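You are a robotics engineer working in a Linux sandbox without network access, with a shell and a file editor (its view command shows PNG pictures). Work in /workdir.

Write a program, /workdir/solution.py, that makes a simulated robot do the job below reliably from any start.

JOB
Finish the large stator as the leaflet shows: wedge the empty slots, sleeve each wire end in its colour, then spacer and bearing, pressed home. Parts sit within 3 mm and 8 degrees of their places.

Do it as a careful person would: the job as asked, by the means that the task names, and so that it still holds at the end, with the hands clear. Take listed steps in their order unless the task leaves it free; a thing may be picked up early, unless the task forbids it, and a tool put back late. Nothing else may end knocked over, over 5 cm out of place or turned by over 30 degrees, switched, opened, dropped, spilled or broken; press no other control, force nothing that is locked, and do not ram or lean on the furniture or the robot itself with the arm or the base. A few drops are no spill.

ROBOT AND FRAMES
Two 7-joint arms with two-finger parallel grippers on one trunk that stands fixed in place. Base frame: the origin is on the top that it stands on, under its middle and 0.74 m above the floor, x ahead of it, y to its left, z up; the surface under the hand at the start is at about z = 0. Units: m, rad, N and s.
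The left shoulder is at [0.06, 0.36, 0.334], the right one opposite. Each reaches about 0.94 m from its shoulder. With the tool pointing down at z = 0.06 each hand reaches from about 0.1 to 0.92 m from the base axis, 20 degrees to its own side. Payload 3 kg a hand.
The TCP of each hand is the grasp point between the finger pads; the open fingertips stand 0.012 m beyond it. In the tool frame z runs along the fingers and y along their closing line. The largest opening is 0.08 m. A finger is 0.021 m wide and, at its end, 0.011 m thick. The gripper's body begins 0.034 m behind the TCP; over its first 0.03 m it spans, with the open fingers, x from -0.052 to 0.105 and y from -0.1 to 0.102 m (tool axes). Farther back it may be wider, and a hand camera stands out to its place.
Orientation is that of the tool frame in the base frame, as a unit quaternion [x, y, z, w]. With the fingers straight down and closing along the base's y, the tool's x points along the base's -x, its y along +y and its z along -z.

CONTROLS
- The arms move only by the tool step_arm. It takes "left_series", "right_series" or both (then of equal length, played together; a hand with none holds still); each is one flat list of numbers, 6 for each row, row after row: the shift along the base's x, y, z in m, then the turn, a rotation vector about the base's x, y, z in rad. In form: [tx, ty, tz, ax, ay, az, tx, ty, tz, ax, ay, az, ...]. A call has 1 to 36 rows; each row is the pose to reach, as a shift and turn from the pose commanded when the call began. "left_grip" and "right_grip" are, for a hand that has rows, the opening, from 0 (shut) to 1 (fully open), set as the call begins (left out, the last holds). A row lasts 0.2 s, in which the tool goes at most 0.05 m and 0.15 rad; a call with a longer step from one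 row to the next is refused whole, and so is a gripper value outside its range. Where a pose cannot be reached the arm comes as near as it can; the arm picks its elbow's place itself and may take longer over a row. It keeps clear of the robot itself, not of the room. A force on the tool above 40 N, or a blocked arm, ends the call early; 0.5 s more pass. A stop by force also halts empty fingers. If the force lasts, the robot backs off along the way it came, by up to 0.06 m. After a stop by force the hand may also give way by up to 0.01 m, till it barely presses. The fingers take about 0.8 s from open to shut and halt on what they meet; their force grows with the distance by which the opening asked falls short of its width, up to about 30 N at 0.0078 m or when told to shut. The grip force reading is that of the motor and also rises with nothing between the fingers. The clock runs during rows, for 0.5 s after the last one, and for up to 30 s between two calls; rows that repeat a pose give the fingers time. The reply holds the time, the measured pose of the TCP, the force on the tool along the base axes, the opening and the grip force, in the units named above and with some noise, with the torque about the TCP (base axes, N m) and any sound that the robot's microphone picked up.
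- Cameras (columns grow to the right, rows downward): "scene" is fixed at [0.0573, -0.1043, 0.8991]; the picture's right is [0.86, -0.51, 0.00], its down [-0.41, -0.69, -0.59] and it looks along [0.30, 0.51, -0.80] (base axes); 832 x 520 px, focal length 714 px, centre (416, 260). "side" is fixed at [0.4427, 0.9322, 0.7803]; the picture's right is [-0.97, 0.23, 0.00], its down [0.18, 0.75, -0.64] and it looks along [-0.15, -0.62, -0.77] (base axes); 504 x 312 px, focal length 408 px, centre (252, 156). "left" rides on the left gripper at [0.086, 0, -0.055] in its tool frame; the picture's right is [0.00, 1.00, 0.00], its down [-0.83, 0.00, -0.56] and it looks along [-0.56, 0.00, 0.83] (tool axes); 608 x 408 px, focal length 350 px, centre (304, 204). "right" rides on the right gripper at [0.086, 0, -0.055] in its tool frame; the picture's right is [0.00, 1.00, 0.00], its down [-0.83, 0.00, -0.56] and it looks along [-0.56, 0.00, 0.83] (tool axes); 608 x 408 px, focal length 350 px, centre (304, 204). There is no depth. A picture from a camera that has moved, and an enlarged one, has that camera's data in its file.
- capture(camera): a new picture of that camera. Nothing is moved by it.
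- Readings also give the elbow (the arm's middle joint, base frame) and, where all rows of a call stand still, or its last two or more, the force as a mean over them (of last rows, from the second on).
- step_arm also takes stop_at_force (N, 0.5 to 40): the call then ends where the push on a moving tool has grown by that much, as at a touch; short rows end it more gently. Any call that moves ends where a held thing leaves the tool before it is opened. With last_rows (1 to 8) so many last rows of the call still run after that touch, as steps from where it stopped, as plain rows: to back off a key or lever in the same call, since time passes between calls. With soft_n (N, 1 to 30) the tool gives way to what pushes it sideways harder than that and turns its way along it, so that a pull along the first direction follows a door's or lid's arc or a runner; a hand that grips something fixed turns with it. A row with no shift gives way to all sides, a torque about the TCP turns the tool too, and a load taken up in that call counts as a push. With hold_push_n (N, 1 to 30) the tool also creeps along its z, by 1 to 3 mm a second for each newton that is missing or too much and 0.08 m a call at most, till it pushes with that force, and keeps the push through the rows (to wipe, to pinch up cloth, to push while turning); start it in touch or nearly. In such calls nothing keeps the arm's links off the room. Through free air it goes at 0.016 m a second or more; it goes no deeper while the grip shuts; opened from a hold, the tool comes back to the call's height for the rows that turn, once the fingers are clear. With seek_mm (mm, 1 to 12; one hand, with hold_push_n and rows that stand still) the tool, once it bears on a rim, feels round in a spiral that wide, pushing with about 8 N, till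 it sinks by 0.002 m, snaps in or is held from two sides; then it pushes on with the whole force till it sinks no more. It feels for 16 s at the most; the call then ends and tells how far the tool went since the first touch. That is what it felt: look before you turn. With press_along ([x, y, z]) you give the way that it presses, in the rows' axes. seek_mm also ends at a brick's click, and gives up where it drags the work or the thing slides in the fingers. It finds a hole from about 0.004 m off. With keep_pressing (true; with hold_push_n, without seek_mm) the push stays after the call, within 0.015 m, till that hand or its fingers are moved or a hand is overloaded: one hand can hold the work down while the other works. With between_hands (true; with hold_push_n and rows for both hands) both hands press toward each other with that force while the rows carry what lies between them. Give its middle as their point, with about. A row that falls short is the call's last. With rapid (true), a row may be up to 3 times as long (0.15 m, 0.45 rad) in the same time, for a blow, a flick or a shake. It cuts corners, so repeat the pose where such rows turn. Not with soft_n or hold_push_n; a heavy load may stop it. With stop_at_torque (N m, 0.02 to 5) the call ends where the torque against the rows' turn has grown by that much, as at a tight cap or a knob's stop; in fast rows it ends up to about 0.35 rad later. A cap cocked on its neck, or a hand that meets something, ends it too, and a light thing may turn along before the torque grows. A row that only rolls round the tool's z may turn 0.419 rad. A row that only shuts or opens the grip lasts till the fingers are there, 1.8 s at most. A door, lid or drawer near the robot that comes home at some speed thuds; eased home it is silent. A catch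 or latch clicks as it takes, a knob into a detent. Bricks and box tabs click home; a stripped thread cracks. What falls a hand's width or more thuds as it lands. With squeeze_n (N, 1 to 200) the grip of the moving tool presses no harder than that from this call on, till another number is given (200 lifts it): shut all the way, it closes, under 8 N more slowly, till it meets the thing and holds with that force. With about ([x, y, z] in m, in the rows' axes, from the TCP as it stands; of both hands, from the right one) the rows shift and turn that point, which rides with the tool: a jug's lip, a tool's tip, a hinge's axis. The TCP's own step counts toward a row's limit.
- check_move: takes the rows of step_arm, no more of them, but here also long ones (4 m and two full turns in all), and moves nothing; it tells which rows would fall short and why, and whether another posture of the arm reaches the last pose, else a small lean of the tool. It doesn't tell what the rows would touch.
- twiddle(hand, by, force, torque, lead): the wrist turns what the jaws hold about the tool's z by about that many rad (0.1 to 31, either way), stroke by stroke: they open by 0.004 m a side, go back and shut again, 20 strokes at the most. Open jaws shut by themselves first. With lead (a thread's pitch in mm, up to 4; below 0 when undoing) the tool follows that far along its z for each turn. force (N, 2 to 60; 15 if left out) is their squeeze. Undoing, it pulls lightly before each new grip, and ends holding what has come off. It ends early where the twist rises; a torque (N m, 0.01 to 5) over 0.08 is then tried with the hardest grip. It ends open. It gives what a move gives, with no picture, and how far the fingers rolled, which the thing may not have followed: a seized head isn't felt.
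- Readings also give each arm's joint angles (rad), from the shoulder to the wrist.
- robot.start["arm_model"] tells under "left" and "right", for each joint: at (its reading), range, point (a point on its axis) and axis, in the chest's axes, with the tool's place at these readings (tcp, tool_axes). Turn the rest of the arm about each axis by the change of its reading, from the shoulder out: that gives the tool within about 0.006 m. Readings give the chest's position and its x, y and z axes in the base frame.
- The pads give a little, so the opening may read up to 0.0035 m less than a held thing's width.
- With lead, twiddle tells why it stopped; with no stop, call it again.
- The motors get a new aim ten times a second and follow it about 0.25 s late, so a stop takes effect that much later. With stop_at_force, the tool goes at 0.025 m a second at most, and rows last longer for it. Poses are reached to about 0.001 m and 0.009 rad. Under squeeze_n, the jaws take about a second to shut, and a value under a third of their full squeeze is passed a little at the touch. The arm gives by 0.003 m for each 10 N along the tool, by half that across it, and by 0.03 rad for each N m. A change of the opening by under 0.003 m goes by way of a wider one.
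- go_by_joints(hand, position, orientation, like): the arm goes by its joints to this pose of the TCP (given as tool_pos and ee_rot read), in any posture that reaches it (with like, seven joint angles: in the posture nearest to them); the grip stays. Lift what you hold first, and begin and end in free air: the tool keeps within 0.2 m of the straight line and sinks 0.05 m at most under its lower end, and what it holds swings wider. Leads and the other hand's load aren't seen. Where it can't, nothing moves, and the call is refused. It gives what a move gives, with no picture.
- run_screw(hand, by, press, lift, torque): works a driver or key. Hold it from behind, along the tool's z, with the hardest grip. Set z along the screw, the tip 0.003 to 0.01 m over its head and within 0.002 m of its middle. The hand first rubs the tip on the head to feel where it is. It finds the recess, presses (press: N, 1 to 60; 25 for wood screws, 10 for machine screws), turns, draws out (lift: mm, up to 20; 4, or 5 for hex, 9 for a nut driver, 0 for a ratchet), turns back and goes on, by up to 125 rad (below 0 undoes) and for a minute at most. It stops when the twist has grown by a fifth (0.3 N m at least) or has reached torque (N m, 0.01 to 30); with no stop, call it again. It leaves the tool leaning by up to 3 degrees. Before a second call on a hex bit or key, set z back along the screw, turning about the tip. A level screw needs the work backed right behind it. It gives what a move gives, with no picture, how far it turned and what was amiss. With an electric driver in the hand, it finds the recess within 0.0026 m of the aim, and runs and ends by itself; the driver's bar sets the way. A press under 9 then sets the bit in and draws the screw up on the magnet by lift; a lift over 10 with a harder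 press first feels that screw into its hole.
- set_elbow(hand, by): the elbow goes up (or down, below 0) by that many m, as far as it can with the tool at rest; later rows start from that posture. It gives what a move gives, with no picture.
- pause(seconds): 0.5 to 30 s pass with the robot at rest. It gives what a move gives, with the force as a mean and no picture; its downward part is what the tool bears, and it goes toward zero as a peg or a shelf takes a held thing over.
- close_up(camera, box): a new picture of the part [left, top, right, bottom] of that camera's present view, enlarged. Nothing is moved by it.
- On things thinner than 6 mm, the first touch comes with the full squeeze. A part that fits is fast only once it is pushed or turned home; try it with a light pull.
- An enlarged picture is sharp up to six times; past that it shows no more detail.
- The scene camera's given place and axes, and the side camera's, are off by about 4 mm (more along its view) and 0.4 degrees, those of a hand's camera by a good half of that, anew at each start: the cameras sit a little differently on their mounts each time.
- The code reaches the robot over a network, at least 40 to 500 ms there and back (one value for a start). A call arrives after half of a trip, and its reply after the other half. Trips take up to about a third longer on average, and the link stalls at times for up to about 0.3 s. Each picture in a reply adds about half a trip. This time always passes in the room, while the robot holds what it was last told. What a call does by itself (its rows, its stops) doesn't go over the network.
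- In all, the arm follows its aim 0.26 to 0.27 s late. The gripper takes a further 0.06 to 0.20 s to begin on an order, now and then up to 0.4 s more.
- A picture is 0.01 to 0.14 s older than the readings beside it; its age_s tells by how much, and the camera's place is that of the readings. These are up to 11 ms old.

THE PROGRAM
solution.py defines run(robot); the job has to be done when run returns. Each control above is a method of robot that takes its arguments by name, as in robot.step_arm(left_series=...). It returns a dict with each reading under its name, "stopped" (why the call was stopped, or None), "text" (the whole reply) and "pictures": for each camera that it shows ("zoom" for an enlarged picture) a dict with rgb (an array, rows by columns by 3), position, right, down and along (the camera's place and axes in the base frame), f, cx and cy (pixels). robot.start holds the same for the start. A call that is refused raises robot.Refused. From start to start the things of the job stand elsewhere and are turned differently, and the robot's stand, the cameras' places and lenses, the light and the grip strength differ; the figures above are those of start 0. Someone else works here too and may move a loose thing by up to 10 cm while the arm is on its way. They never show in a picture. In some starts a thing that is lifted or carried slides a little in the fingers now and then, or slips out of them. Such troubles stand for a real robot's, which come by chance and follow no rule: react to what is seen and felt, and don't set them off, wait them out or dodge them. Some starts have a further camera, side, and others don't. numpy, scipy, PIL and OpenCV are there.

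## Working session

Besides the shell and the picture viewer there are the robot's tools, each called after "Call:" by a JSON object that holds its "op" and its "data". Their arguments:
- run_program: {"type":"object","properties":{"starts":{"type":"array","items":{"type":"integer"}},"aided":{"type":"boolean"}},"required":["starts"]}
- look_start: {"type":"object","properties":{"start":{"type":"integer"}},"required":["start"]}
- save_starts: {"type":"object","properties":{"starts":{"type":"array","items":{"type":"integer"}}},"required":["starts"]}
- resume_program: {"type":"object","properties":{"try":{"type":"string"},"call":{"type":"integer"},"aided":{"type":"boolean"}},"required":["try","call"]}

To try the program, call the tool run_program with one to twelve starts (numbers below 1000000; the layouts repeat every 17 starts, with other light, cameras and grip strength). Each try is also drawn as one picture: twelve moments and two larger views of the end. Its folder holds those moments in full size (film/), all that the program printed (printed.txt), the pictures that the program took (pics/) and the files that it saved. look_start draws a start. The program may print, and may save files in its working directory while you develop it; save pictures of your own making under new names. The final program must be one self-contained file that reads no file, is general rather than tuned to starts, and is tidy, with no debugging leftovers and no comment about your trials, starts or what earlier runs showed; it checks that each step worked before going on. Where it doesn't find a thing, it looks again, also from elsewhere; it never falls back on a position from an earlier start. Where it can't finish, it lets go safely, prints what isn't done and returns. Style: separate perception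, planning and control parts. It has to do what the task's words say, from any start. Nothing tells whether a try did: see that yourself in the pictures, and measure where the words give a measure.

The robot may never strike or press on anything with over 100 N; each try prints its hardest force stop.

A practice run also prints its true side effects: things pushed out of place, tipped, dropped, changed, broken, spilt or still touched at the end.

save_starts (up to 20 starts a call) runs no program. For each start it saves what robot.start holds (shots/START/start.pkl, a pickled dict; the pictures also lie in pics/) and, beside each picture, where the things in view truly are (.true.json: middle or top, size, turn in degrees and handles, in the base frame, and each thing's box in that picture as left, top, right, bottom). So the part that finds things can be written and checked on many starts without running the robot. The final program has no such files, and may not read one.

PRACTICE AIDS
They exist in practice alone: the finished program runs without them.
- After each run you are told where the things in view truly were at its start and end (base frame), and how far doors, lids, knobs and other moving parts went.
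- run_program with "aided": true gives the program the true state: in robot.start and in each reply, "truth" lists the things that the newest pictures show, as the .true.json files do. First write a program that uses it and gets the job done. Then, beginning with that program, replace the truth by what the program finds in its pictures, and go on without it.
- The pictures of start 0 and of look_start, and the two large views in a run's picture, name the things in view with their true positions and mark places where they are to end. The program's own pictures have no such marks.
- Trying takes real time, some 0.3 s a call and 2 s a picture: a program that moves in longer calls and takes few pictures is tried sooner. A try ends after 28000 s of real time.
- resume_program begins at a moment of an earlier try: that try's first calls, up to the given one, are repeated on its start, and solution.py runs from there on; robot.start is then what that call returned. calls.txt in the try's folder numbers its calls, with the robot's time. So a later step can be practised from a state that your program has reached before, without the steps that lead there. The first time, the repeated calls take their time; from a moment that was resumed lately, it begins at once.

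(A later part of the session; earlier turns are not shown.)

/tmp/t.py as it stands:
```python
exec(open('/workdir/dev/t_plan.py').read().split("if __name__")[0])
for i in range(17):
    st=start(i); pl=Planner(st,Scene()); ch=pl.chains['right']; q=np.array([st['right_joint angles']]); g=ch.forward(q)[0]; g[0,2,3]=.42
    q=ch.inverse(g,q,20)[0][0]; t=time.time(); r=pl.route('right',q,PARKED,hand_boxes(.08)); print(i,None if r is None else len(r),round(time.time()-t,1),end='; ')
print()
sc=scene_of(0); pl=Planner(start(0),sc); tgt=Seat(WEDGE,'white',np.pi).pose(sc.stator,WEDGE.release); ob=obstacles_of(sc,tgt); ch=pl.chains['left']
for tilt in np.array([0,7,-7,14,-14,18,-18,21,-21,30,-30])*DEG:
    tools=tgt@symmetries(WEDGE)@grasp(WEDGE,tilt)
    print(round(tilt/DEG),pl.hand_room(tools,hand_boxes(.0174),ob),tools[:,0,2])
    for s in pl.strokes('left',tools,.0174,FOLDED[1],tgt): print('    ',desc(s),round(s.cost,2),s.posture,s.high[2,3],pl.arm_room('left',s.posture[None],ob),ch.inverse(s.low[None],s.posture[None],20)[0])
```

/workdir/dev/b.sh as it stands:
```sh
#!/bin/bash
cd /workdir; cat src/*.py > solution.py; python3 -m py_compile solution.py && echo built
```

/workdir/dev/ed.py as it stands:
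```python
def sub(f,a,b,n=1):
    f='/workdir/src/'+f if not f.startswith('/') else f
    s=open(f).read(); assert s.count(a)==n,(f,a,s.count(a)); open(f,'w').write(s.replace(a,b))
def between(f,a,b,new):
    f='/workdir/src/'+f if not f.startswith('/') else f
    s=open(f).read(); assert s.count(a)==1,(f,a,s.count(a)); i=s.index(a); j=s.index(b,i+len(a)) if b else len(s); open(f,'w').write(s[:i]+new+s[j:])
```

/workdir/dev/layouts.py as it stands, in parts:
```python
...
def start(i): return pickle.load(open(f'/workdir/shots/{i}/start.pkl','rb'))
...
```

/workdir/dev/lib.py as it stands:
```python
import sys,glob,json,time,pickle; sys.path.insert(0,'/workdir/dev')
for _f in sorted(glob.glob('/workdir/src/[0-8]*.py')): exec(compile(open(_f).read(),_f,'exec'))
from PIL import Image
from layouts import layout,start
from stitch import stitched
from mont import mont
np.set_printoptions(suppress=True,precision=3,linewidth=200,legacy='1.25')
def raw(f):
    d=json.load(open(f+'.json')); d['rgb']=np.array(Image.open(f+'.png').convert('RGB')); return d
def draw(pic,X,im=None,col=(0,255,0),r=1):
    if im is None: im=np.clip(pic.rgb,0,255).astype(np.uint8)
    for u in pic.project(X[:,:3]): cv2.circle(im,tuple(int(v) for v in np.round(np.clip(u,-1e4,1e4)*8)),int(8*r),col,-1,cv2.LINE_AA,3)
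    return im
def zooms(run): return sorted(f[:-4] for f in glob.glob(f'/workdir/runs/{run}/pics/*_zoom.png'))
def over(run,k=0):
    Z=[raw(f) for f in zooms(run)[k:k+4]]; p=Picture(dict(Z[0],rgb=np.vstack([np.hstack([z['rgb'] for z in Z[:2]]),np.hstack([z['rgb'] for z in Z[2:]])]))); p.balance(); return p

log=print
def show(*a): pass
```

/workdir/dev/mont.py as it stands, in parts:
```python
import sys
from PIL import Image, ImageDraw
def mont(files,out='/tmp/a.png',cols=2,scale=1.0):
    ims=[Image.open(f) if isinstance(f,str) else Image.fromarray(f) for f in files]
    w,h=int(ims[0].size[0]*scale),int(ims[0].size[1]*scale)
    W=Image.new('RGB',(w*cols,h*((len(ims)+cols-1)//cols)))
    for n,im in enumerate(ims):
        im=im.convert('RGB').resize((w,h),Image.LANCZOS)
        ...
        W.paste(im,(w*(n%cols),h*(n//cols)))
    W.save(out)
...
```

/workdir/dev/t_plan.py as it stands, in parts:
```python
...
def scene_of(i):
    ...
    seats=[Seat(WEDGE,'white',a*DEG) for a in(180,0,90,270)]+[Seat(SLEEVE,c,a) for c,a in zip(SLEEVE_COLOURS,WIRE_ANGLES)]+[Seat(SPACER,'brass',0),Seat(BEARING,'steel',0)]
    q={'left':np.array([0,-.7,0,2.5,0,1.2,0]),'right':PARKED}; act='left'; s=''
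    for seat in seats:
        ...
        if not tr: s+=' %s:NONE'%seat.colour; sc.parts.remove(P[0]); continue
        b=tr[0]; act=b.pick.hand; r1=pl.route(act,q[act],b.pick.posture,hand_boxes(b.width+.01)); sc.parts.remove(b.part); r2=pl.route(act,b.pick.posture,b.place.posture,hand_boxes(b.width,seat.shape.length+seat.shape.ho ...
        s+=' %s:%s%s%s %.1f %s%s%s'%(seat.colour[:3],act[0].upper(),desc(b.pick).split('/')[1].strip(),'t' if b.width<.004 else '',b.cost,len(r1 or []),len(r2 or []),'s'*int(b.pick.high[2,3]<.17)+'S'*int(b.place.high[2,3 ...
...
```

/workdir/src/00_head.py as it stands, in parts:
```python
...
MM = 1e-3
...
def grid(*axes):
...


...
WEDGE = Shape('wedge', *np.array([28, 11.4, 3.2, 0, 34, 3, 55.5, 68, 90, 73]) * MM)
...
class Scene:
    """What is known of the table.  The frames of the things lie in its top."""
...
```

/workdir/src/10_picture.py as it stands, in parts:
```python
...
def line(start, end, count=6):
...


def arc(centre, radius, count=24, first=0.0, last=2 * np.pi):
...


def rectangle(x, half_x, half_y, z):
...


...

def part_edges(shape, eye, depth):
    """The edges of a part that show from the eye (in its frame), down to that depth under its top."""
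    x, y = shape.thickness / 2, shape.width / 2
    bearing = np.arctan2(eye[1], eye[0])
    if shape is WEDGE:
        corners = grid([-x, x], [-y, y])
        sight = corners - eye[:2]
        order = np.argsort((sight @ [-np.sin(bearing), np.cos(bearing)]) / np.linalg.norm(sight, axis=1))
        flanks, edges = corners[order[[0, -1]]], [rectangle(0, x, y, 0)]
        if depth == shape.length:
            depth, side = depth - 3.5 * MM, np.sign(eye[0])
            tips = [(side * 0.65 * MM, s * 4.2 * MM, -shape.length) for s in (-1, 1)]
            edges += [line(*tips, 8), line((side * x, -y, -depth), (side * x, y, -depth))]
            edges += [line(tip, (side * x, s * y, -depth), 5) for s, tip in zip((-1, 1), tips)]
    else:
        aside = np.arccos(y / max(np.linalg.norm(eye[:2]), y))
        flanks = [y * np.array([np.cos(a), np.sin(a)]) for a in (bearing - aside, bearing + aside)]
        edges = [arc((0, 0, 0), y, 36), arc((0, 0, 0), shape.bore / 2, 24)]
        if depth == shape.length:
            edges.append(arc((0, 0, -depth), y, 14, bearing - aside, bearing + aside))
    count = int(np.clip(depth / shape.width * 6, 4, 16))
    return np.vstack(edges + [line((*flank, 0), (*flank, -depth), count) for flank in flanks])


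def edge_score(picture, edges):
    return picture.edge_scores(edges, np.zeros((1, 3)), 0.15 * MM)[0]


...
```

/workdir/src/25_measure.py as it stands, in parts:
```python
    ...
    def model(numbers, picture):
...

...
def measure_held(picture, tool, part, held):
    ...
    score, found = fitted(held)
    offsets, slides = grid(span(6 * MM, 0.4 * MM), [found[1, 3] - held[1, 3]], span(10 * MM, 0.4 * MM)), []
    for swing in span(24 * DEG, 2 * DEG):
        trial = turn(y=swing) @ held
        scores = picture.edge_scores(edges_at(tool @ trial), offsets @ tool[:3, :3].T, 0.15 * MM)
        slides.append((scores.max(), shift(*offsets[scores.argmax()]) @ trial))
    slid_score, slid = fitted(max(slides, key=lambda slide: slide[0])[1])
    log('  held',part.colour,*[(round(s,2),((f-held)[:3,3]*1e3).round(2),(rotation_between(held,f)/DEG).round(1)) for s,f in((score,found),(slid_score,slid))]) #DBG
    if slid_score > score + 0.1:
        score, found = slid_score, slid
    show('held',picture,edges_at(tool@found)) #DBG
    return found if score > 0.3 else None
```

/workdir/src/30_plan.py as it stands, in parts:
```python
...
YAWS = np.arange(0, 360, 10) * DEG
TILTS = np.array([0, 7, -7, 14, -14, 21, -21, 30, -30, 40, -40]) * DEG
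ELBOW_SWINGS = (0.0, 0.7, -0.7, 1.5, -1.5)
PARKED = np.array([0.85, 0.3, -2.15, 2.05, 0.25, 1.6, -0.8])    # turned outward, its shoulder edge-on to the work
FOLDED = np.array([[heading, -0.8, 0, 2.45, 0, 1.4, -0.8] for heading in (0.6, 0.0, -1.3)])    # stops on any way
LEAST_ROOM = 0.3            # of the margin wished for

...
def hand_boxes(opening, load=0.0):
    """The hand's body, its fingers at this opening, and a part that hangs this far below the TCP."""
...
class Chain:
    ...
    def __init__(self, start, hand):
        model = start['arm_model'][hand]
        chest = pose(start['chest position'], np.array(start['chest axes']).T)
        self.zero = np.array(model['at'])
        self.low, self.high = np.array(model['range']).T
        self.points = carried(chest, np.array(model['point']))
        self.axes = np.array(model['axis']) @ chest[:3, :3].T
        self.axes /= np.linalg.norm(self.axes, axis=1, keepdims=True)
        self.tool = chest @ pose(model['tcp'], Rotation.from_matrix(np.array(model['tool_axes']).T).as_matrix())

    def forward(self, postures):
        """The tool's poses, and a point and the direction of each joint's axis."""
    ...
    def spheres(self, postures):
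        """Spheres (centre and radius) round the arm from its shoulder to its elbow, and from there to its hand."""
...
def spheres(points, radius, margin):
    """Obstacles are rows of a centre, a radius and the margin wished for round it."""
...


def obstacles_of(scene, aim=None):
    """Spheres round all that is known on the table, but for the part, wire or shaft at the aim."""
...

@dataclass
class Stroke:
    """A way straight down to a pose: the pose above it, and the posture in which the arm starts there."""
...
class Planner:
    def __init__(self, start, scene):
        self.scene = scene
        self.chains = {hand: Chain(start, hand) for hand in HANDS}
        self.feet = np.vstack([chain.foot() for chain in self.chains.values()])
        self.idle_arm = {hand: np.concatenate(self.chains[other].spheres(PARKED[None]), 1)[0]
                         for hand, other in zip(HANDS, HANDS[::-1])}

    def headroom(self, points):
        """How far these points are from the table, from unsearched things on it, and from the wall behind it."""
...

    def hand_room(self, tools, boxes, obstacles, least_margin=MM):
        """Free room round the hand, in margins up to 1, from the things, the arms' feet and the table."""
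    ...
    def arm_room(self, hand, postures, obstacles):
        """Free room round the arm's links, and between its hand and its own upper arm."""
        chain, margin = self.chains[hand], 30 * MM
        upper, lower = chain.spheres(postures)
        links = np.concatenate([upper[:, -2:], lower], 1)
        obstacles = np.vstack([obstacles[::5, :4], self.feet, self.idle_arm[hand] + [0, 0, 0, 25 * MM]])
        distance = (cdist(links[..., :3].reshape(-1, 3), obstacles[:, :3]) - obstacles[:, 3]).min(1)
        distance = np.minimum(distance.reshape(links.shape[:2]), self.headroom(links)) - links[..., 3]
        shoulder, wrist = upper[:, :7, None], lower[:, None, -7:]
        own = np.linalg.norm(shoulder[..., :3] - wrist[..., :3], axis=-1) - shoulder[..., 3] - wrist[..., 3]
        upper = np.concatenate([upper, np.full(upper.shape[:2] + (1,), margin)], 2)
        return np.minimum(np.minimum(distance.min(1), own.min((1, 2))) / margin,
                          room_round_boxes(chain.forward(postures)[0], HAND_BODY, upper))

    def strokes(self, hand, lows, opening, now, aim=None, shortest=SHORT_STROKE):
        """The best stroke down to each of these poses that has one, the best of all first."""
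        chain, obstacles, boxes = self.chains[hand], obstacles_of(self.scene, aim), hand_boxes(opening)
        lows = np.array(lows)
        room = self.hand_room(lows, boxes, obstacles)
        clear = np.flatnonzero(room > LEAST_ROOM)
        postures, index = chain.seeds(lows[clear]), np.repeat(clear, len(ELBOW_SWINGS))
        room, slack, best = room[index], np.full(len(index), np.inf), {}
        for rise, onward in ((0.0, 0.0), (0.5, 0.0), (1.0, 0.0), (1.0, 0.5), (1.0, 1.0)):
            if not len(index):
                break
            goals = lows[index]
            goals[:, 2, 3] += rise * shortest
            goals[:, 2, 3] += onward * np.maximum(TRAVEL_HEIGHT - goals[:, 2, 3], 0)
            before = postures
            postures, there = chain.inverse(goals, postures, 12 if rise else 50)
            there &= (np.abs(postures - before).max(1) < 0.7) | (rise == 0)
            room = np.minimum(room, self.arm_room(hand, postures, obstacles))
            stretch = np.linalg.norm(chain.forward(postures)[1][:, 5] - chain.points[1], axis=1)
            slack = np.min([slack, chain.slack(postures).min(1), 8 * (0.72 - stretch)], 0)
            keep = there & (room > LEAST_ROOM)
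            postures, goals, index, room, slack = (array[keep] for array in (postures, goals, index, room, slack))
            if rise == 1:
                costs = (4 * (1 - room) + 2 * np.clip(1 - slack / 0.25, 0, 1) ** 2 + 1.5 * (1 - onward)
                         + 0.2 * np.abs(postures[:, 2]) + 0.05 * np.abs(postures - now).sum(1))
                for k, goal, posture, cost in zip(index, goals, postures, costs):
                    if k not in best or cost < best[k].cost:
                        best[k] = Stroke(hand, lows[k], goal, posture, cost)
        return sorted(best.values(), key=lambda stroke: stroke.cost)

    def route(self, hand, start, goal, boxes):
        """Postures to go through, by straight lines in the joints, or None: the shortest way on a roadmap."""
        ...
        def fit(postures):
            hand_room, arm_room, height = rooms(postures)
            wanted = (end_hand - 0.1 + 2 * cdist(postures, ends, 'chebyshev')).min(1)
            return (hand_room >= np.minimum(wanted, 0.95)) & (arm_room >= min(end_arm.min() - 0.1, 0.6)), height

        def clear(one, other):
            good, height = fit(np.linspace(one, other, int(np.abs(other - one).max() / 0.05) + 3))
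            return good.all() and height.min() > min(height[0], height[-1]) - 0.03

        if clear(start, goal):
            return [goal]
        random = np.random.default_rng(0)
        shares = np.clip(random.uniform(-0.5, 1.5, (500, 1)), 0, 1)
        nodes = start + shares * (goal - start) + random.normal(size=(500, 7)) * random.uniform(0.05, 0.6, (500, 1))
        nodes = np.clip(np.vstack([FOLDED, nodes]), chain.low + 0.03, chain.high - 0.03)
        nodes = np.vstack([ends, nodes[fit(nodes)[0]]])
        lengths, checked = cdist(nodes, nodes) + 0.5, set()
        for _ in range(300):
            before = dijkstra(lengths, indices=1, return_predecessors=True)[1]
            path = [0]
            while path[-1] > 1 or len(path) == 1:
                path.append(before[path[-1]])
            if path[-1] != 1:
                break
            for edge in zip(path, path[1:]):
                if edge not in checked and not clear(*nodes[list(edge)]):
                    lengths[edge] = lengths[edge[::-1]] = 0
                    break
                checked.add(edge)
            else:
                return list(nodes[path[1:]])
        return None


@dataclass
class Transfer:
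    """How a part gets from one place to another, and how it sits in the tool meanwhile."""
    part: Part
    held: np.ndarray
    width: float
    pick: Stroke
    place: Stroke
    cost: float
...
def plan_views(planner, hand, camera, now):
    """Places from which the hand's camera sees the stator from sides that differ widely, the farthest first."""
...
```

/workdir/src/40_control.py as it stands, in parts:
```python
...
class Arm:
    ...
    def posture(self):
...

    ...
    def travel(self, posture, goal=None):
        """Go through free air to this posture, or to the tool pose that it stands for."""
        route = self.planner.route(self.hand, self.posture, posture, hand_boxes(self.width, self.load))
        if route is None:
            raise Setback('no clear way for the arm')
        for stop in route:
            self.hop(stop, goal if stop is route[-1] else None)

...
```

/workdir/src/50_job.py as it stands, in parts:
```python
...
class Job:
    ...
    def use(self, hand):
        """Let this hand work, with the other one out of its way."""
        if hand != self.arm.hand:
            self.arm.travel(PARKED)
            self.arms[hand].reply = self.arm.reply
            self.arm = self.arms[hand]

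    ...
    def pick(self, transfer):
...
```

```bash
cd /workdir; python3 - <<'E'
exec(open('/workdir/dev/ed.py').read())
between('30_plan.py',"PARKED = np.array(","LEAST_ROOM = 0.3 ",'''# Postures from folded ahead to turned outward, with the shoulder edge-on to the work.  Any way may lead over them.
FOLDED = np.array([(0.6, -0.8, 0.0, 2.45, 0.0, 1.4, -0.8), (0.0, -0.8, 0.0, 2.45, 0.0, 1.4, -0.8),
                   (-1.2, -0.8, 0.0, 2.45, 0.0, 1.4, -0.8), (-0.2, -0.2, -1.1, 2.0, -0.1, 1.5, -0.8),
                   (0.85, 0.3, -2.15, 2.05, 0.25, 1.6, -0.8)])
PARKED = {'left': FOLDED[-1], 'right': FOLDED[1]}
''')
sub('30_plan.py',"spheres(PARKED[None])","spheres(PARKED[other][None])")
sub('30_plan.py',"[0, 7, -7, 14, -14, 21, -21, 30, -30, 40, -40]","[0, 6, -6, 12, -12, 18, -18, 23, -23, 30, -30, 40, -40]")
sub('30_plan.py',"""        self.low, self.high = np.array(model['range']).T
""","""        self.low, self.high = np.array(model['range']).T
        self.low[1] = max(self.low[1], -1.4)      # leaning back farther, the arm comes too near its own foot
""")
sub('30_plan.py',"+ 0.2 * np.abs(postures[:, 2])","+ 0.4 * np.abs(postures[:, 2])")
sub('50_job.py',"self.arm.travel(PARKED)","self.arm.travel(PARKED[self.arm.hand])")
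sub('/workdir/dev/t_plan.py',"'right':PARKED}","'right':PARKED['right']}")
sub('/workdir/dev/t_plan.py',"b=tr[0]; act=b.pick.hand;","b=tr[0]\n        if b.pick.hand!=act: s+=' park%d'%len(pl.route(act,q[act],PARKED[act],hand_boxes(.02)) or []); q[act]=PARKED[act]\n        act=b.pick.hand;")
E
sed -i "s/q,PARKED,hand/q,PARKED['right'],hand/" /tmp/t.py; python3 /tmp/t.py; python3 - <<'E'
exec(open('/workdir/dev/t_plan.py').read().split("if __name__")[0])
pl=Planner(start(3),scene_of(3)); ch=pl.chains['left']
for a,b in zip(FOLDED,FOLDED[1:]): print(ch.forward(np.linspace(a,b,4))[0][:,:3,3].ravel())
E
dev/b.sh; (OMP_NUM_THREADS=1 python3 dev/t_plan.py 0 3 4 7 > /tmp/p1.txt &  OMP_NUM_THREADS=1 python3 dev/t_plan.py 2 9 14 16 > /tmp/p2.txt; wait); cat /tmp/p1.txt /tmp/p2.txt
```

```text
0 1 0.0; 1 2 0.3; 2 1 0.0; 3 2 0.1; 4 1 0.0; 5 1 0.0; 6 1 0.0; 7 1 0.0; 8 1 0.0; 9 1 0.0; 10 2 0.2; 11 1 0.0; 12 2 0.1; 13 1 0.0; 14 1 0.0; 15 1 0.0; 16 1 0.0; 
0 [1. 1.] [0. 0.]
7 [1. 1.] [ 0.122 -0.122]
       -0/ -7 2.62 [ 0.947 -1.388 -1.254  2.989 -1.144  1.523  0.792] 0.18 [1.] [[ 1.018 -1.34  -1.646  2.993 -1.516  1.412  0.847]]
-7 [1. 1.] [-0.122  0.122]
      180/  7 2.62 [ 0.947 -1.388 -1.254  2.989 -1.144  1.523 -2.35 ] 0.18 [1.] [[ 1.018 -1.34  -1.646  2.993 -1.516  1.412 -2.294]]
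14 [1.    0.934] [ 0.242 -0.242]
       -0/-14 2.91 [ 1.062 -1.388 -1.294  2.905 -1.08   1.622  0.827] 0.18 [1.] [[ 1.119 -1.358 -1.64   2.916 -1.4    1.505  0.86 ]]
-14 [0.934 1.   ] [-0.242  0.242]
      180/ 14 2.85 [ 1.061 -1.384 -1.293  2.905 -1.078  1.619 -2.316] 0.18 [1.] [[ 1.119 -1.353 -1.639  2.916 -1.399  1.501 -2.282]]
18 [1.    0.728] [ 0.309 -0.309]
       -0/-18 2.63 [-0.038 -0.506  0.003  2.967 -0.011  0.995 -0.028] 0.18 [1.] [[-0.042 -0.164  0.005  2.998 -0.018  0.622 -0.021]]
-18 [0.728 1.   ] [-0.309  0.309]
      180/ 18 2.71 [-0.038 -0.506  0.003  2.967 -0.011  0.995 -3.169] 0.18 [1.] [[-0.042 -0.164  0.005  2.998 -0.018  0.622 -3.162]]
21 [1.   0.58] [ 0.358 -0.358]
       -0/-21 2.77 [-0.037 -0.463  0.004  2.932 -0.012  1.039 -0.026] 0.18 [1.] [[-0.041 -0.137  0.005  2.962 -0.019  0.684 -0.019]]
-21 [0.58 1.  ] [-0.358  0.358]
      180/ 21 2.85 [-0.037 -0.463  0.004  2.932 -0.012  1.039 -3.167] 0.18 [1.] [[-0.041 -0.137  0.005  2.962 -0.019  0.684 -3.16 ]]
30 [ 1.    -0.169] [ 0.5 -0.5]
-30 [0.173 1.   ] [-0.5  0.5]
[0.33  0.175 0.467 0.361 0.233 0.467 0.38  0.295 0.467 0.387 0.36  0.467]
[0.387 0.36  0.467 0.361 0.487 0.467 0.288 0.594 0.467 0.178 0.664 0.467]
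[0.178 0.664 0.467 0.177 0.718 0.452 0.172 0.774 0.411 0.163 0.823 0.381]
[0.163 0.823 0.381 0.187 0.805 0.336 0.207 0.787 0.34  0.233 0.765 0.387]
built
0  whi:L-6 3.0 11 whi:L-0 0.9 11 whi:L-0 1.9 11 whi:L-6 2.3 11 bla:L-0 1.0 11 red:L-12 1.9 11 yel:L-12 1.9 11 blu:L-0 1.2 11 bra:L18 1.8 11 ste:L-12 1.9 11 38s
3  park2 whi:R6 4.0 11s whi:R-0t 1.8 11 whi:R-0t 0.2 11 whi:R12t 2.5 12s bla:R-0 0.4 11 red:R12 1.6 11 yel:R-0 0.8 11 blu:R18 1.4 11 bra:R-0 0.5 11 ste:R-0 0.1 11 38s
4  whi:L-18 4.0 11 whi:L-18 1.9 11 whi:L-30 2.8 11 whi:L-18t 2.1 11 bla:L-40 4.0 11 park1 red:R-6 5.8 12 yel:R-0 1.1 22 blu:R-12 3.3 22s park1 bra:L-12 4.1 11 ste:L-6 1.4 11 77s
7  park2 whi:R-0 3.4 21 whi:R6 1.1 22 whi:R18 1.9 12 whi:R30 2.7 22 bla:R12 1.0 11 red:R18 1.1 11 yel:R-0 0.2 11 blu:R18 1.5 11 bra:R18 2.5 11 ste:R-0 0.3 11 51s
2  whi:L-6 3.3 11 whi:L-12 1.6 11 whi:L-23 2.3 11 whi:L-30 2.7 11 bla:L-0 1.1 11 red:L-12 1.9 11 yel:L-12 1.9 11 blu:L-0 1.2 11 bra:L-6 1.5 11 ste:L-12 1.4 11 52s
9  whi:L-6 3.4 11 whi:L-12 1.9 11 whi:L-23 2.6 11 whi:L-40 2.7 11 bla:L12 1.5 11 red:L18 2.0 11 yel:L12 1.9 11 blu:L23 2.3 11 bra:L6 1.5 11 ste:L-12 1.4 11 53s
14  whi:L18 4.2 11 whi:L-0 3.5 11 whi:L-12t 2.4 11 whi:L-12t 3.4 11 bla:L6 1.3 11 red:L18 1.6 11 yel:L12 1.9 11 blu:L18 1.8 11 bra:L23 2.2 11 ste:L12 1.2 11 48s
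16  park2 whi:R-6 4.0 21 whi:R12 3.4 12s whi:R-0t 0.1 11 whi:R12t 1.4 22 bla:R-0 0.7 11 red:R-0 0.3 11 yel:R-0 0.8 11 blu:R-0 0.1 11 bra:R-6 0.8 11 ste:R12 1.5 11 30s
```

```bash
cd /workdir; python3 - <<'E'
exec(open('/workdir/dev/ed.py').read())
between('10_picture.py',"            depth, side = depth - 3.5","    else:\n        aside",'''            depth -= 3.5 * MM
            tips = np.c_[np.sign(flanks) * [0.65 * MM, 4.2 * MM], [-shape.length] * 2]
            shoulders = np.c_[flanks, [-depth] * 2]
            edges += [line(*tips, 8), line(*shoulders), line(tips[0], shoulders[0], 5), line(tips[1], shoulders[1], 5)]
''')
E
dev/b.sh
```

```text
built
```

Call:
{"op": "run_program", "data": {"starts": [5,0,3]}}

```text
start 5: the program ran to its end; ended at 190 s after 91 calls; force stops 0; side effects: none; picture: runs/019_start5/film.png
truly, at the start (base frame, m): red sleeve middle [0.444, -0.014, 0.03], turned -105.0 degrees; yellow sleeve middle [0.423, -0.091, 0.03], turned -105.0 degrees; blue sleeve middle [0.454, 0.025, 0.03], turned -105.0 degrees; black sleeve middle [0.434, -0.053, 0.03], turned -105.0 degrees; slot wedge middle [0.379, 0.416, 0.02], turned -119.0 degrees; slot wedge middle [0.36, 0.381, 0.02], turned -119.0 degrees; slot wedge middle [0.341, 0.346, 0.02], turned -119.0 degrees; slot wedge middle [0.321, 0.311, 0.02], turned -119.0 degrees; brass spacer middle [0.471, 0.256, 0.006], turned 6.0 degrees; shielded bearing middle [0.277, 0.049, 0.005], turned 122.0 degrees; stator leaflet middle [0.618, 0.196, 0.133], turned -91.0 degrees; folded blue shorts middle [0.33, 0.683, 0.024], turned -89.0 degrees; folded grey shorts middle [0.324, 0.674, 0.008], turned -91.0 degrees; large stator middle [0.36, 0.17, 0.061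], turned -90.0 degrees; sleeve rack middle [0.439, -0.033, 0.014], turned -105.0 degrees; wedge rack middle [0.35, 0.363, 0.008], turned -119.0 degrees
truly, at the end (base frame, m): red sleeve middle [0.444, -0.014, 0.03], turned -105.0 degrees; yellow sleeve middle [0.423, -0.091, 0.03], turned -105.0 degrees; blue sleeve middle [0.454, 0.025, 0.03], turned -105.0 degrees; black sleeve middle [0.434, -0.053, 0.03], turned -105.0 degrees; slot wedge middle [0.305, 0.17, 0.059], turned -180.0 degrees; slot wedge middle [0.415, 0.169, 0.059], turned 180.0 degrees; slot wedge middle [0.36, 0.226, 0.059], turned -90.0 degrees; slot wedge middle [0.321, 0.31, 0.02], turned -119.0 degrees; brass spacer middle [0.471, 0.256, 0.006], turned 6.0 degrees; shielded bearing middle [0.277, 0.049, 0.005], turned 122.0 degrees; wedge rack middle [0.35, 0.362, 0.008], turned -119.0 degrees; large stator middle [0.36, 0.17, 0.061], turned -90.0 degrees; stator leaflet middle [0.618, 0.196, 0.133], turned -91.0 degrees; yellow screwdriver middle [0.505, -0.532, 0.083], turned -90.0 degrees; folded blue shorts middle [0.33, 0.683, 0.024], turned -89.0 degrees; folded grey shorts middle [0.324, 0.674, 0.008], turned -91.0 degrees
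Not done: the arm did not get there (out of reach)

start 0: the program ran to its end; ended at 69 s after 39 calls; force stops 0; side effects: fs wedge is still touched; picture: runs/019_start0/film.png
truly, at the start (base frame, m): red sleeve middle [0.407, 0.211, 0.03], turned -78.0 degrees; yellow sleeve middle [0.424, 0.133, 0.03], turned -78.0 degrees; blue sleeve middle [0.398, 0.25, 0.03], turned -78.0 degrees; black sleeve middle [0.415, 0.172, 0.03], turned -78.0 degrees; slot wedge middle [0.414, 0.618, 0.02], turned -110.0 degrees; slot wedge middle [0.4, 0.581, 0.02], turned -110.0 degrees; slot wedge middle [0.386, 0.543, 0.02], turned -110.0 degrees; slot wedge middle [0.373, 0.506, 0.02], turned -110.0 degrees; brass spacer middle [0.215, 0.593, 0.006], turned 100.0 degrees; shielded bearing middle [0.463, 0.315, 0.005], turned -26.0 degrees; large stator middle [0.36, 0.37, 0.061], turned -90.0 degrees; wedge rack middle [0.393, 0.562, 0.008], turned -110.0 degrees; upper motor cover middle [0.415, -0.055, 0.021], turned -70.0 degrees; cover screw middle [0.505, -0.235, 0.041], turned -90.0 degrees; stator leaflet middle [0.641, 0.367, 0.133], turned -89.0 degrees; ceiling fan motor leaflet middle [0.637, -0.28, 0.133], turned -90.0 degrees
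truly, at the end (base frame, m): red sleeve middle [0.407, 0.211, 0.03], turned -78.0 degrees; yellow sleeve middle [0.424, 0.133, 0.03], turned -78.0 degrees; blue sleeve middle [0.398, 0.25, 0.03], turned -78.0 degrees; black sleeve middle [0.415, 0.172, 0.03], turned -78.0 degrees; slot wedge middle [0.414, 0.618, 0.02], turned -110.0 degrees; slot wedge middle [0.4, 0.581, 0.02], turned -110.0 degrees; slot wedge middle [0.305, 0.369, 0.157], turned -180.0 degrees; slot wedge middle [0.373, 0.506, 0.02], turned -110.0 degrees; brass spacer middle [0.215, 0.593, 0.006], turned 100.0 degrees; shielded bearing middle [0.463, 0.315, 0.005], turned -26.0 degrees; large stator middle [0.36, 0.37, 0.061], turned -90.0 degrees; sleeve rack middle [0.411, 0.191, 0.014], turned -78.0 degrees; wedge rack middle [0.393, 0.562, 0.008], turned -110.0 degrees; stator leaflet middle [0.641, 0.367, 0.133], turned -89.0 degrees; yellow screwdriver middle [0.505, -0.332, 0.083], turned -90.0 degrees; large red bearing middle [0.265, -0.04, 0.006], turned -90.0 degrees
Not done: out of reach

start 3: the program ran to its end; ended at 46 s after 21 calls; force stops 0; side effects: none; picture: runs/019_start3/film.png
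truly, at the start (base frame, m): red sleeve middle [0.155, 0.009, 0.03], turned -55.0 degrees; yellow sleeve middle [0.2, -0.056, 0.03], turned -55.0 degrees; blue sleeve middle [0.132, 0.042, 0.03], turned -55.0 degrees; black sleeve middle [0.178, -0.024, 0.03], turned -55.0 degrees; slot wedge middle [0.187, 0.283, 0.02], turned -86.0 degrees; slot wedge middle [0.19, 0.243, 0.02], turned -86.0 degrees; slot wedge middle [0.193, 0.203, 0.02], turned -86.0 degrees; slot wedge middle [0.196, 0.163, 0.02], turned -86.0 degrees; brass spacer middle [0.396, 0.227, 0.006], turned -20.0 degrees; shielded bearing middle [0.344, -0.072, 0.005], turned -5.0 degrees; stator leaflet middle [0.579, 0.084, 0.133], turned -88.0 degrees; large stator middle [0.31, 0.12, 0.061], turned -90.0 degrees; folded blue shorts middle [0.28, 0.633, 0.024], turned -89.0 degrees; folded grey shorts middle [0.274, 0.624, 0.008], turned -91.0 degrees
truly, at the end (base frame, m): yellow sleeve middle [0.2, -0.056, 0.03], turned -55.0 degrees; black sleeve middle [0.178, -0.024, 0.03], turned -55.0 degrees; slot wedge middle [0.187, 0.283, 0.02], turned -86.0 degrees; slot wedge middle [0.19, 0.243, 0.02], turned -86.0 degrees; slot wedge middle [0.196, 0.163, 0.02], turned -86.0 degrees; brass spacer middle [0.396, 0.227, 0.006], turned -20.0 degrees; shielded bearing middle [0.344, -0.072, 0.005], turned -5.0 degrees; large stator middle [0.31, 0.12, 0.061], turned -90.0 degrees; wedge rack middle [0.191, 0.223, 0.008], turned -86.0 degrees; sleeve rack middle [0.166, -0.007, 0.014], turned -55.0 degrees; stator leaflet middle [0.579, 0.084, 0.133], turned -88.0 degrees; large red bearing middle [0.215, -0.29, 0.006], turned -90.0 degrees
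Not done: no clear way for the arm
```

```bash
cd /workdir; for s in 5 0 3; do echo == $s; cat runs/019_start$s/log.txt; done
```

```text
== 5
stator score 0.71
calibrate [ 1.79  2.4  -0.   -0.    0.    2.33  1.29  1.8   2.14  1.52  1.93 -3.17] [0.79, 0.76, 0.79, 0.77]
wedge at 180 degrees left 1.57 tilt 12 t 38.9
  part white 0.83 1.0 [ 0.5  -0.48 -0.  ] [-0.    0.08  0.02]
  pick err [0.21 0.38 0.31] None
  width 0.0104 [-1.1 -0.8  0.3]
  stator 0.67 [ 0.04  0.67 -0.04] [ 0.   -0.    0.05]
  held white (0.6, array([ 0.21, -0.42,  0.08]), array([-0.1,  0.1, -0. ])) (0.72, array([-5.02, -0.44,  3.44]), array([-0.1,  8.3,  0. ]))
  hover err [ 0.94 -0.64 -1.35]
  entry err [-0.86 -0.54 -1.05] None [ 0.3 -0.2 -0.2]
  down err [-0.96 -0.94 -0.05] None [-3.2  0.3  1.4]
wedge at 0 degrees left 1.64 tilt 12 t 87.1
  part white 0.83 1.0 [ 0.09 -1.16  0.  ] [ 0.    0.1  -0.01]
  pick err [0.2  0.47 0.41] None
  width 0.0098 [-1.2  0.5 -0.3]
  stator 0.76 [-0.03 -0.48  0.09] [ 0.   -0.   -0.07]
  held white (0.61, array([ 0.58, -0.34,  0.18]), array([ 0.3,  0.7, -0. ])) (0.67, array([-1.74, -0.47,  1.97]), array([-0. ,  2.7,  0. ]))
  hover err [ 0.42 -0.2  -0.04]
  entry err [0.42 0.5  0.26] None [0.1 0.6 0. ]
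  down err [ 0.32  0.4  -0.54] None [-0.1  0.6 -0.3]
wedge at 90 degrees left 3.12 tilt 18 t 131.0
  part white 0.88 1.0 [ 0.3  -1.21 -0.  ] [ 0.3  -0.15 -0.86]
  pick err [ 0.07 -0.28  0.68] None
  width 0.0018 [ 0.6 -0.2 -0.6]
  stator 0.53 [ 0.54  0.2  -0.13] [-0.   -0.    0.06]
  held white (0.45, array([ 0.13, -0.34,  0.03]), array([0.2, 0.2, 0. ])) (0.32, array([-5.03, -0.53,  4.65]), array([ 0. ,  6.1, -0.1]))
  hover err [-0.27 -0.17  0.12]
  entry err [ 0.43  0.53 -0.98] None [0.5 0.2 0.3]
  down err [ 0.13 -0.47 -0.28] None [-0.8  1.8  0.9]
wedge at 270 degrees left 2.65 tilt 0 t 175.5
  refused [ 0.408 -0.227 -0.04   2.726  0.133  0.946 -2.862] [ 1.151 -1.387 -1.271  3.006 -1.25   1.428 -2.621]
  refused [ 0.768 -0.803 -0.644  2.869 -0.552  1.182 -2.747] [ 1.151 -1.387 -1.271  3.006 -1.25   1.428 -2.621]
  refused [ 0.932 -1.068 -0.934  2.943 -0.878  1.278 -2.705] [ 1.151 -1.387 -1.271  3.006 -1.25   1.428 -2.621]
  other posture [ 0.932 -1.068 -0.934  2.943 -0.878  1.278 -2.705] [ 1.151 -1.387 -1.271  3.006 -1.25   1.428 -2.621]
== 0
stator score 0.71
calibrate [ 0.99  0.68 -0.   -0.    0.    4.25  1.32 -0.68  5.37 -5.12  1.52 -6.35] [0.8, 0.79, 0.71, 0.79]
wedge at 180 degrees left 3.0 tilt 6 t 35.0
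  part white 0.81 1.0 [ 0.62 -0.94 -0.  ] [-0.02  0.04  0.06]
  pick err [-0.75 -0.01  0.99] None
  width 0.0102 [-0.1 -0.2  0.7]
  refused [-0.454 -0.206 -0.077  2.745  0.082  0.681  0.632] [ 0.93  -1.388 -1.249  3.001 -1.153  1.507  0.792]
  refused [ 0.199 -0.777 -0.627  2.876 -0.501  1.077  0.684] [ 0.93  -1.388 -1.249  3.001 -1.153  1.507  0.792]
  refused [ 0.585 -1.11  -0.955  2.937 -0.848  1.314  0.759] [ 0.93  -1.388 -1.249  3.001 -1.153  1.507  0.792]
  other posture [ 0.782 -1.08  -1.08   3.032 -0.958  1.22   0.653] [ 0.93  -1.388 -1.249  3.001 -1.153  1.507  0.792]
== 3
stator score 0.72
calibrate [-0.1   0.85  0.   -0.   -0.    0.35 -0.78 -0.78  2.96 -0.86  1.81 -2.21] [0.79, 0.72, 0.76, 0.76]
wedge at 180 degrees right 4.0 tilt 6 t 45.1
```

```bash
cd /workdir; cat > /tmp/t.py <<'E'
exec(open('/workdir/dev/t_plan.py').read().split("if __name__")[0])
st=start(5); pl=Planner(st,Scene()); ch=pl.chains['left']
for tag,q in [('ok',[0.958,-1.543,-1.244,2.946,-1.107,1.669,0.93]),('NO',[0.98,-1.586,-1.269,2.951,-1.149,1.709,0.921]),('ok',[0.85,-1.415,-1.152,2.974,-1.047,1.578,0.771]),('ok',[0.932,-1.068,-0.934,2.943,-0.878,1.278,-2.705]),('NO',[1.151,-1.387,-1.271,3.006,-1.25,1.428,-2.621]),('NO',[0.93,-1.388,-1.249,3.001,-1.153,1.507,0.792]),('rows',[0.782,-1.08,-1.08,3.032,-0.958,1.22,0.653]),('plain18',[-0.042,-0.164,0.005,2.998,-0.018,0.622,-0.021]),('plain18h',[-0.038,-0.506,0.003,2.967,-0.011,0.995,-0.028]),('plain21',[-0.041,-0.137,0.005,2.962,-0.019,0.684,-0.019])]:
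    u,l=ch.spheres(np.array([q])); u,l=u[0],l[0]; D=cdist(u[:7,:3],l[3:,:3])-u[:7,3:]-l[3:,3]; print(tag,D.min(0))
E
python3 /tmp/t.py; cd runs/019_start5; python3 ../../dev/mont.py /tmp/m.png 3 0.85 d*held.jpg d*part.jpg; tail -3 ../019_start3/calls.txt
```

```text
ok [0.037 0.02  0.071 0.092 0.132 0.061 0.128 0.101 0.116]
NO [0.036 0.018 0.069 0.091 0.131 0.059 0.125 0.099 0.113]
ok [0.031 0.015 0.064 0.084 0.124 0.055 0.127 0.099 0.115]
ok [0.037 0.033 0.075 0.095 0.134 0.075 0.156 0.129 0.145]
NO [0.025 0.004 0.056 0.076 0.117 0.042 0.112 0.102 0.108]
NO [0.026 0.005 0.056 0.076 0.116 0.044 0.116 0.098 0.108]
rows [0.021 0.004 0.048 0.065 0.104 0.041 0.124 0.106 0.116]
plain18 [0.027 0.05  0.069 0.086 0.115 0.107 0.202 0.197 0.201]
plain18h [0.033 0.057 0.076 0.095 0.125 0.117 0.212 0.184 0.2  ]
plain21 [0.034 0.059 0.078 0.097 0.127 0.119 0.214 0.205 0.212]
19 43.6 s go_by_joints
20 45.1 s step_arm
21 45.6 s close_up
```

View /tmp/m.png

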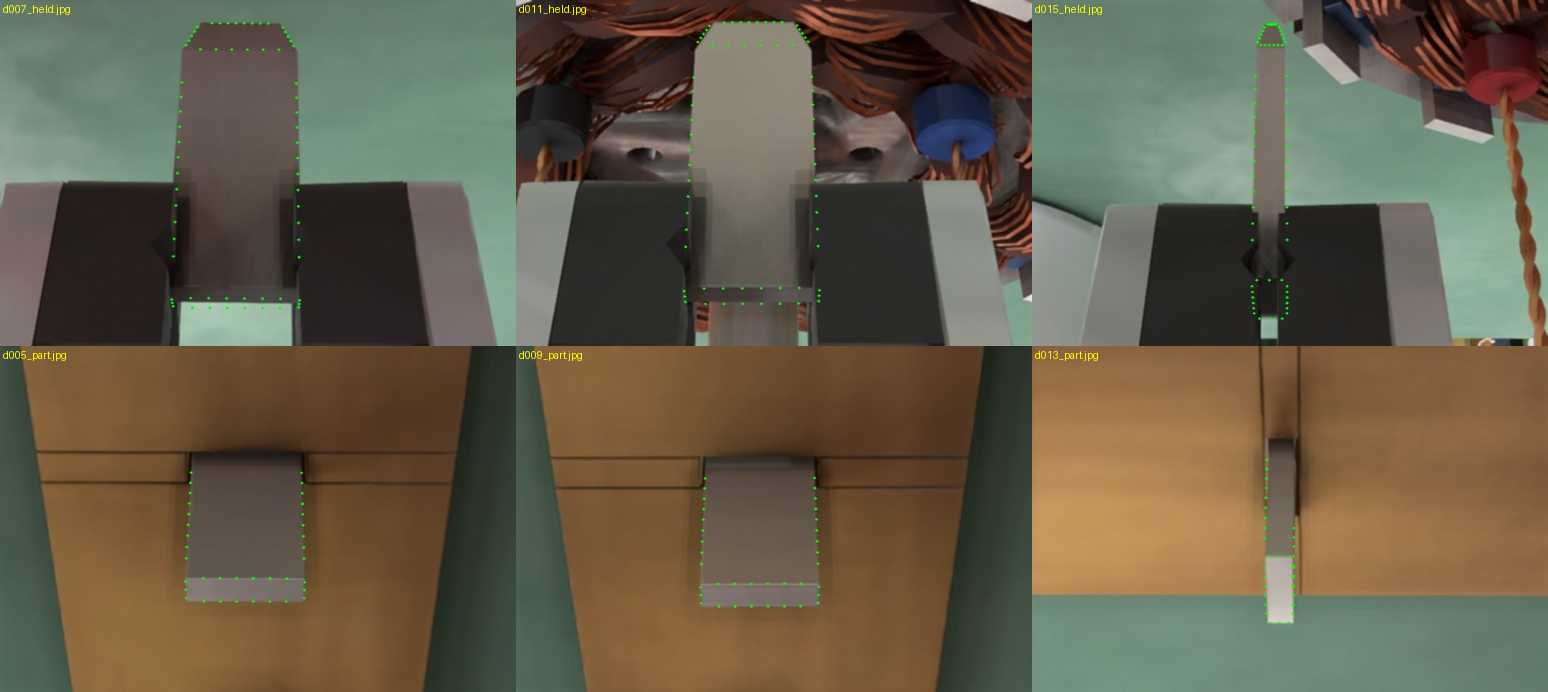

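```bash
cd /workdir; python3 - <<'E'
exec(open('/workdir/dev/ed.py').read())
sub('30_plan.py',"shoulder, wrist = upper[:, :7, None], lower[:, None, -7:]","shoulder, wrist = upper[:, :7, None], lower[:, None, 4:] + [0, 0, 0, 15 * MM]")
sub('40_control.py',"        if route is None:\n","        if route is None:\n            log('  no route',self.hand,self.posture.tolist(),posture.round(3).tolist()) #DBG\n")
sub('25_measure.py',"slid_score > score + 0.1","slid_score > score + 0.25")
E
cat > /tmp/t.py <<'E'
exec(open('/workdir/dev/t_plan.py').read().split("if __name__")[0])
sc=scene_of(3); st=start(3); pl=Planner(st,sc)
class R: start=st
a=Arm(R,'left',pl); ch=pl.chains['left']; ob=obstacles_of(sc)
for v in plan_views(pl,'left',a.camera,FOLDED[0]):
    r=pl.route('left',v.posture,PARKED['left'],hand_boxes(.08)); print(v.posture,r and len(r))
for A,B in zip(FOLDED,FOLDED[1:]):
    Q=np.linspace(A,B,7); T=ch.forward(Q)[0]; print(pl.hand_room(T,hand_boxes(.08),ob,.02),pl.arm_room('left',Q,ob),T[:,2,3])
E
python3 /tmp/t.py
```

```text
[ 0.852 -0.496  0.006  2.618 -0.28   1.256 -0.77 ] 2
[ 0.701 -0.233 -0.074  2.724  0.354  0.882  0.721] 2
[ 0.759 -0.239 -0.     2.778 -0.     0.602 -3.08 ] None
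[ 0.756 -0.137 -0.002  2.597  0.022  1.031  0.042] None
[1. 1. 1. 1. 1. 1. 1.] [1. 1. 1. 1. 1. 1. 1.] [0.467 0.467 0.467 0.467 0.467 0.467 0.467]
[1. 1. 1. 1. 1. 1. 1.] [1. 1. 1. 1. 1. 1. 1.] [0.467 0.467 0.467 0.467 0.467 0.467 0.467]
[1. 1. 1. 1. 1. 1. 1.] [1. 1. 1. 1. 1. 1. 1.] [0.467 0.465 0.452 0.433 0.411 0.392 0.381]
[1. 1. 1. 1. 1. 1. 1.] [1. 1. 1. 1. 1. 1. 1.] [0.381 0.352 0.336 0.332 0.34  0.359 0.387]
```

```bash
cd /workdir; python3 - <<'E'
exec(open('/workdir/dev/ed.py').read())
sub('30_plan.py',"(-0.2, -0.2, -1.1, 2.0, -0.1, 1.5, -0.8)","(0.0, 0.2, -1.3, 1.8, 0.2, 1.3, -0.8)")
sub('30_plan.py',"(0.85, 0.3, -2.15, 2.05, 0.25, 1.6, -0.8)","(0.85, 0.25, -2.15, 1.95, 0.2, 1.3, -0.8)")
E
echo 'print(ch.forward(FOLDED)[0][:,:3,3])' >> /tmp/t.py; python3 /tmp/t.py
```

```text
[ 0.852 -0.496  0.006  2.618 -0.28   1.256 -0.77 ] None
[ 0.701 -0.233 -0.074  2.724  0.354  0.882  0.721] 2
[ 0.759 -0.239 -0.     2.778 -0.     0.602 -3.08 ] None
[ 0.756 -0.137 -0.002  2.597  0.022  1.031  0.042] None
[1. 1. 1. 1. 1. 1. 1.] [1. 1. 1. 1. 1. 1. 1.] [0.467 0.467 0.467 0.467 0.467 0.467 0.467]
[1. 1. 1. 1. 1. 1. 1.] [1. 1. 1. 1. 1. 1. 1.] [0.467 0.467 0.467 0.467 0.467 0.467 0.467]
[1. 1. 1. 1. 1. 1. 1.] [1. 1. 1. 1. 1. 1. 1.] [0.467 0.46  0.439 0.41  0.386 0.38  0.404]
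[1. 1. 1. 1. 1. 1. 1.] [1. 1. 1. 1. 1. 1. 1.] [0.404 0.407 0.411 0.417 0.423 0.43  0.437]
[[0.33  0.175 0.467]
 [0.387 0.36  0.467]
 [0.178 0.664 0.467]
 [0.265 0.902 0.404]
 [0.249 0.854 0.437]]
```

```bash
cd /workdir; python3 - <<'E'
exec(open('/workdir/dev/ed.py').read())
between('30_plan.py',"        if clear(start, goal):","@dataclass\nclass Transfer",'''        random = np.random.default_rng(0)
        for count in (0, 60, 500):
            shares = np.clip(random.uniform(-0.5, 1.5, (count, 1)), 0, 1)
            nodes = start + shares * (goal - start) + random.normal(size=(count, 7)) * random.uniform(0.05, 0.6, (count, 1))
            nodes = np.clip(np.vstack([FOLDED, nodes]), chain.low + 0.03, chain.high - 0.03)
            way = shortest_way(np.vstack([ends, nodes[fit(nodes)[0]]]), clear)
            if way:
                return way
        return None


def shortest_way(nodes, clear):
    """The shortest way from the first node to the second, or None.  Its legs are checked as they are needed."""
    lengths, checked = cdist(nodes, nodes) + 0.5, set()
    for _ in range(300):
        before, path = dijkstra(lengths, indices=1, return_predecessors=True)[1], [0]
        if before[0] < 0:
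            break
        while path[-1] != 1:
            path.append(before[path[-1]])
        for leg in zip(path, path[1:]):
            if leg not in checked and not clear(*nodes[list(leg)]):
                lengths[leg] = lengths[leg[::-1]] = 0
                break
            checked.add(leg)
        else:
            return list(nodes[path[1:]])
    return None


''')
between('10_picture.py',"def part_edges(","def edge_score(",'''def part_edges(shape, eye, depth):
    """The edges of a part that show from the eye (in its frame), down to that depth under its top."""
    x, y = shape.thickness / 2, shape.width / 2
    bearing = np.arctan2(eye[1], eye[0])
    if shape is WEDGE:
        corners = grid([-x, x], [-y, y])
        sight = corners - eye[:2]
        order = np.argsort((sight @ [-np.sin(bearing), np.cos(bearing)]) / np.linalg.norm(sight, axis=1))
        flanks, edges = corners[order[[0, -1]]], [rectangle(0, x, y, 0)]
        if depth == shape.length:
            depth -= 3.5 * MM
            tips = np.c_[np.sign(flanks) * [0.65 * MM, 4.2 * MM], [-shape.length] * 2]
            edges = [line(*np.c_[-flanks, [0, 0]], 10), line(*tips, 10)]
            edges += [line(tip, (*flank, -depth)) for tip, flank in zip(tips, flanks)]
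    else:
        aside = np.arccos(y / max(np.linalg.norm(eye[:2]), y))
        flanks = [y * np.array([np.cos(a), np.sin(a)]) for a in (bearing - aside, bearing + aside)]
        edges = [arc((0, 0, 0), y, 36), arc((0, 0, 0), shape.bore / 2, 24)]
        if depth == shape.length:
            edges.append(arc((0, 0, -depth), y, 14, bearing - aside, bearing + aside))
    count = int(np.clip(depth / shape.width * 6, 4, 16))
    return np.vstack(edges + [line((*flank, 0), (*flank, -depth), count) for flank in flanks])


''')
E
python3 /tmp/t.py | head -4; dev/b.sh
```

```text
[ 0.852 -0.496  0.006  2.618 -0.28   1.256 -0.77 ] 2
[ 0.701 -0.233 -0.074  2.724  0.354  0.882  0.721] 3
[ 0.759 -0.239 -0.     2.778 -0.     0.602 -3.08 ] 3
[ 0.756 -0.137 -0.002  2.597  0.022  1.031  0.042] 3
built
```

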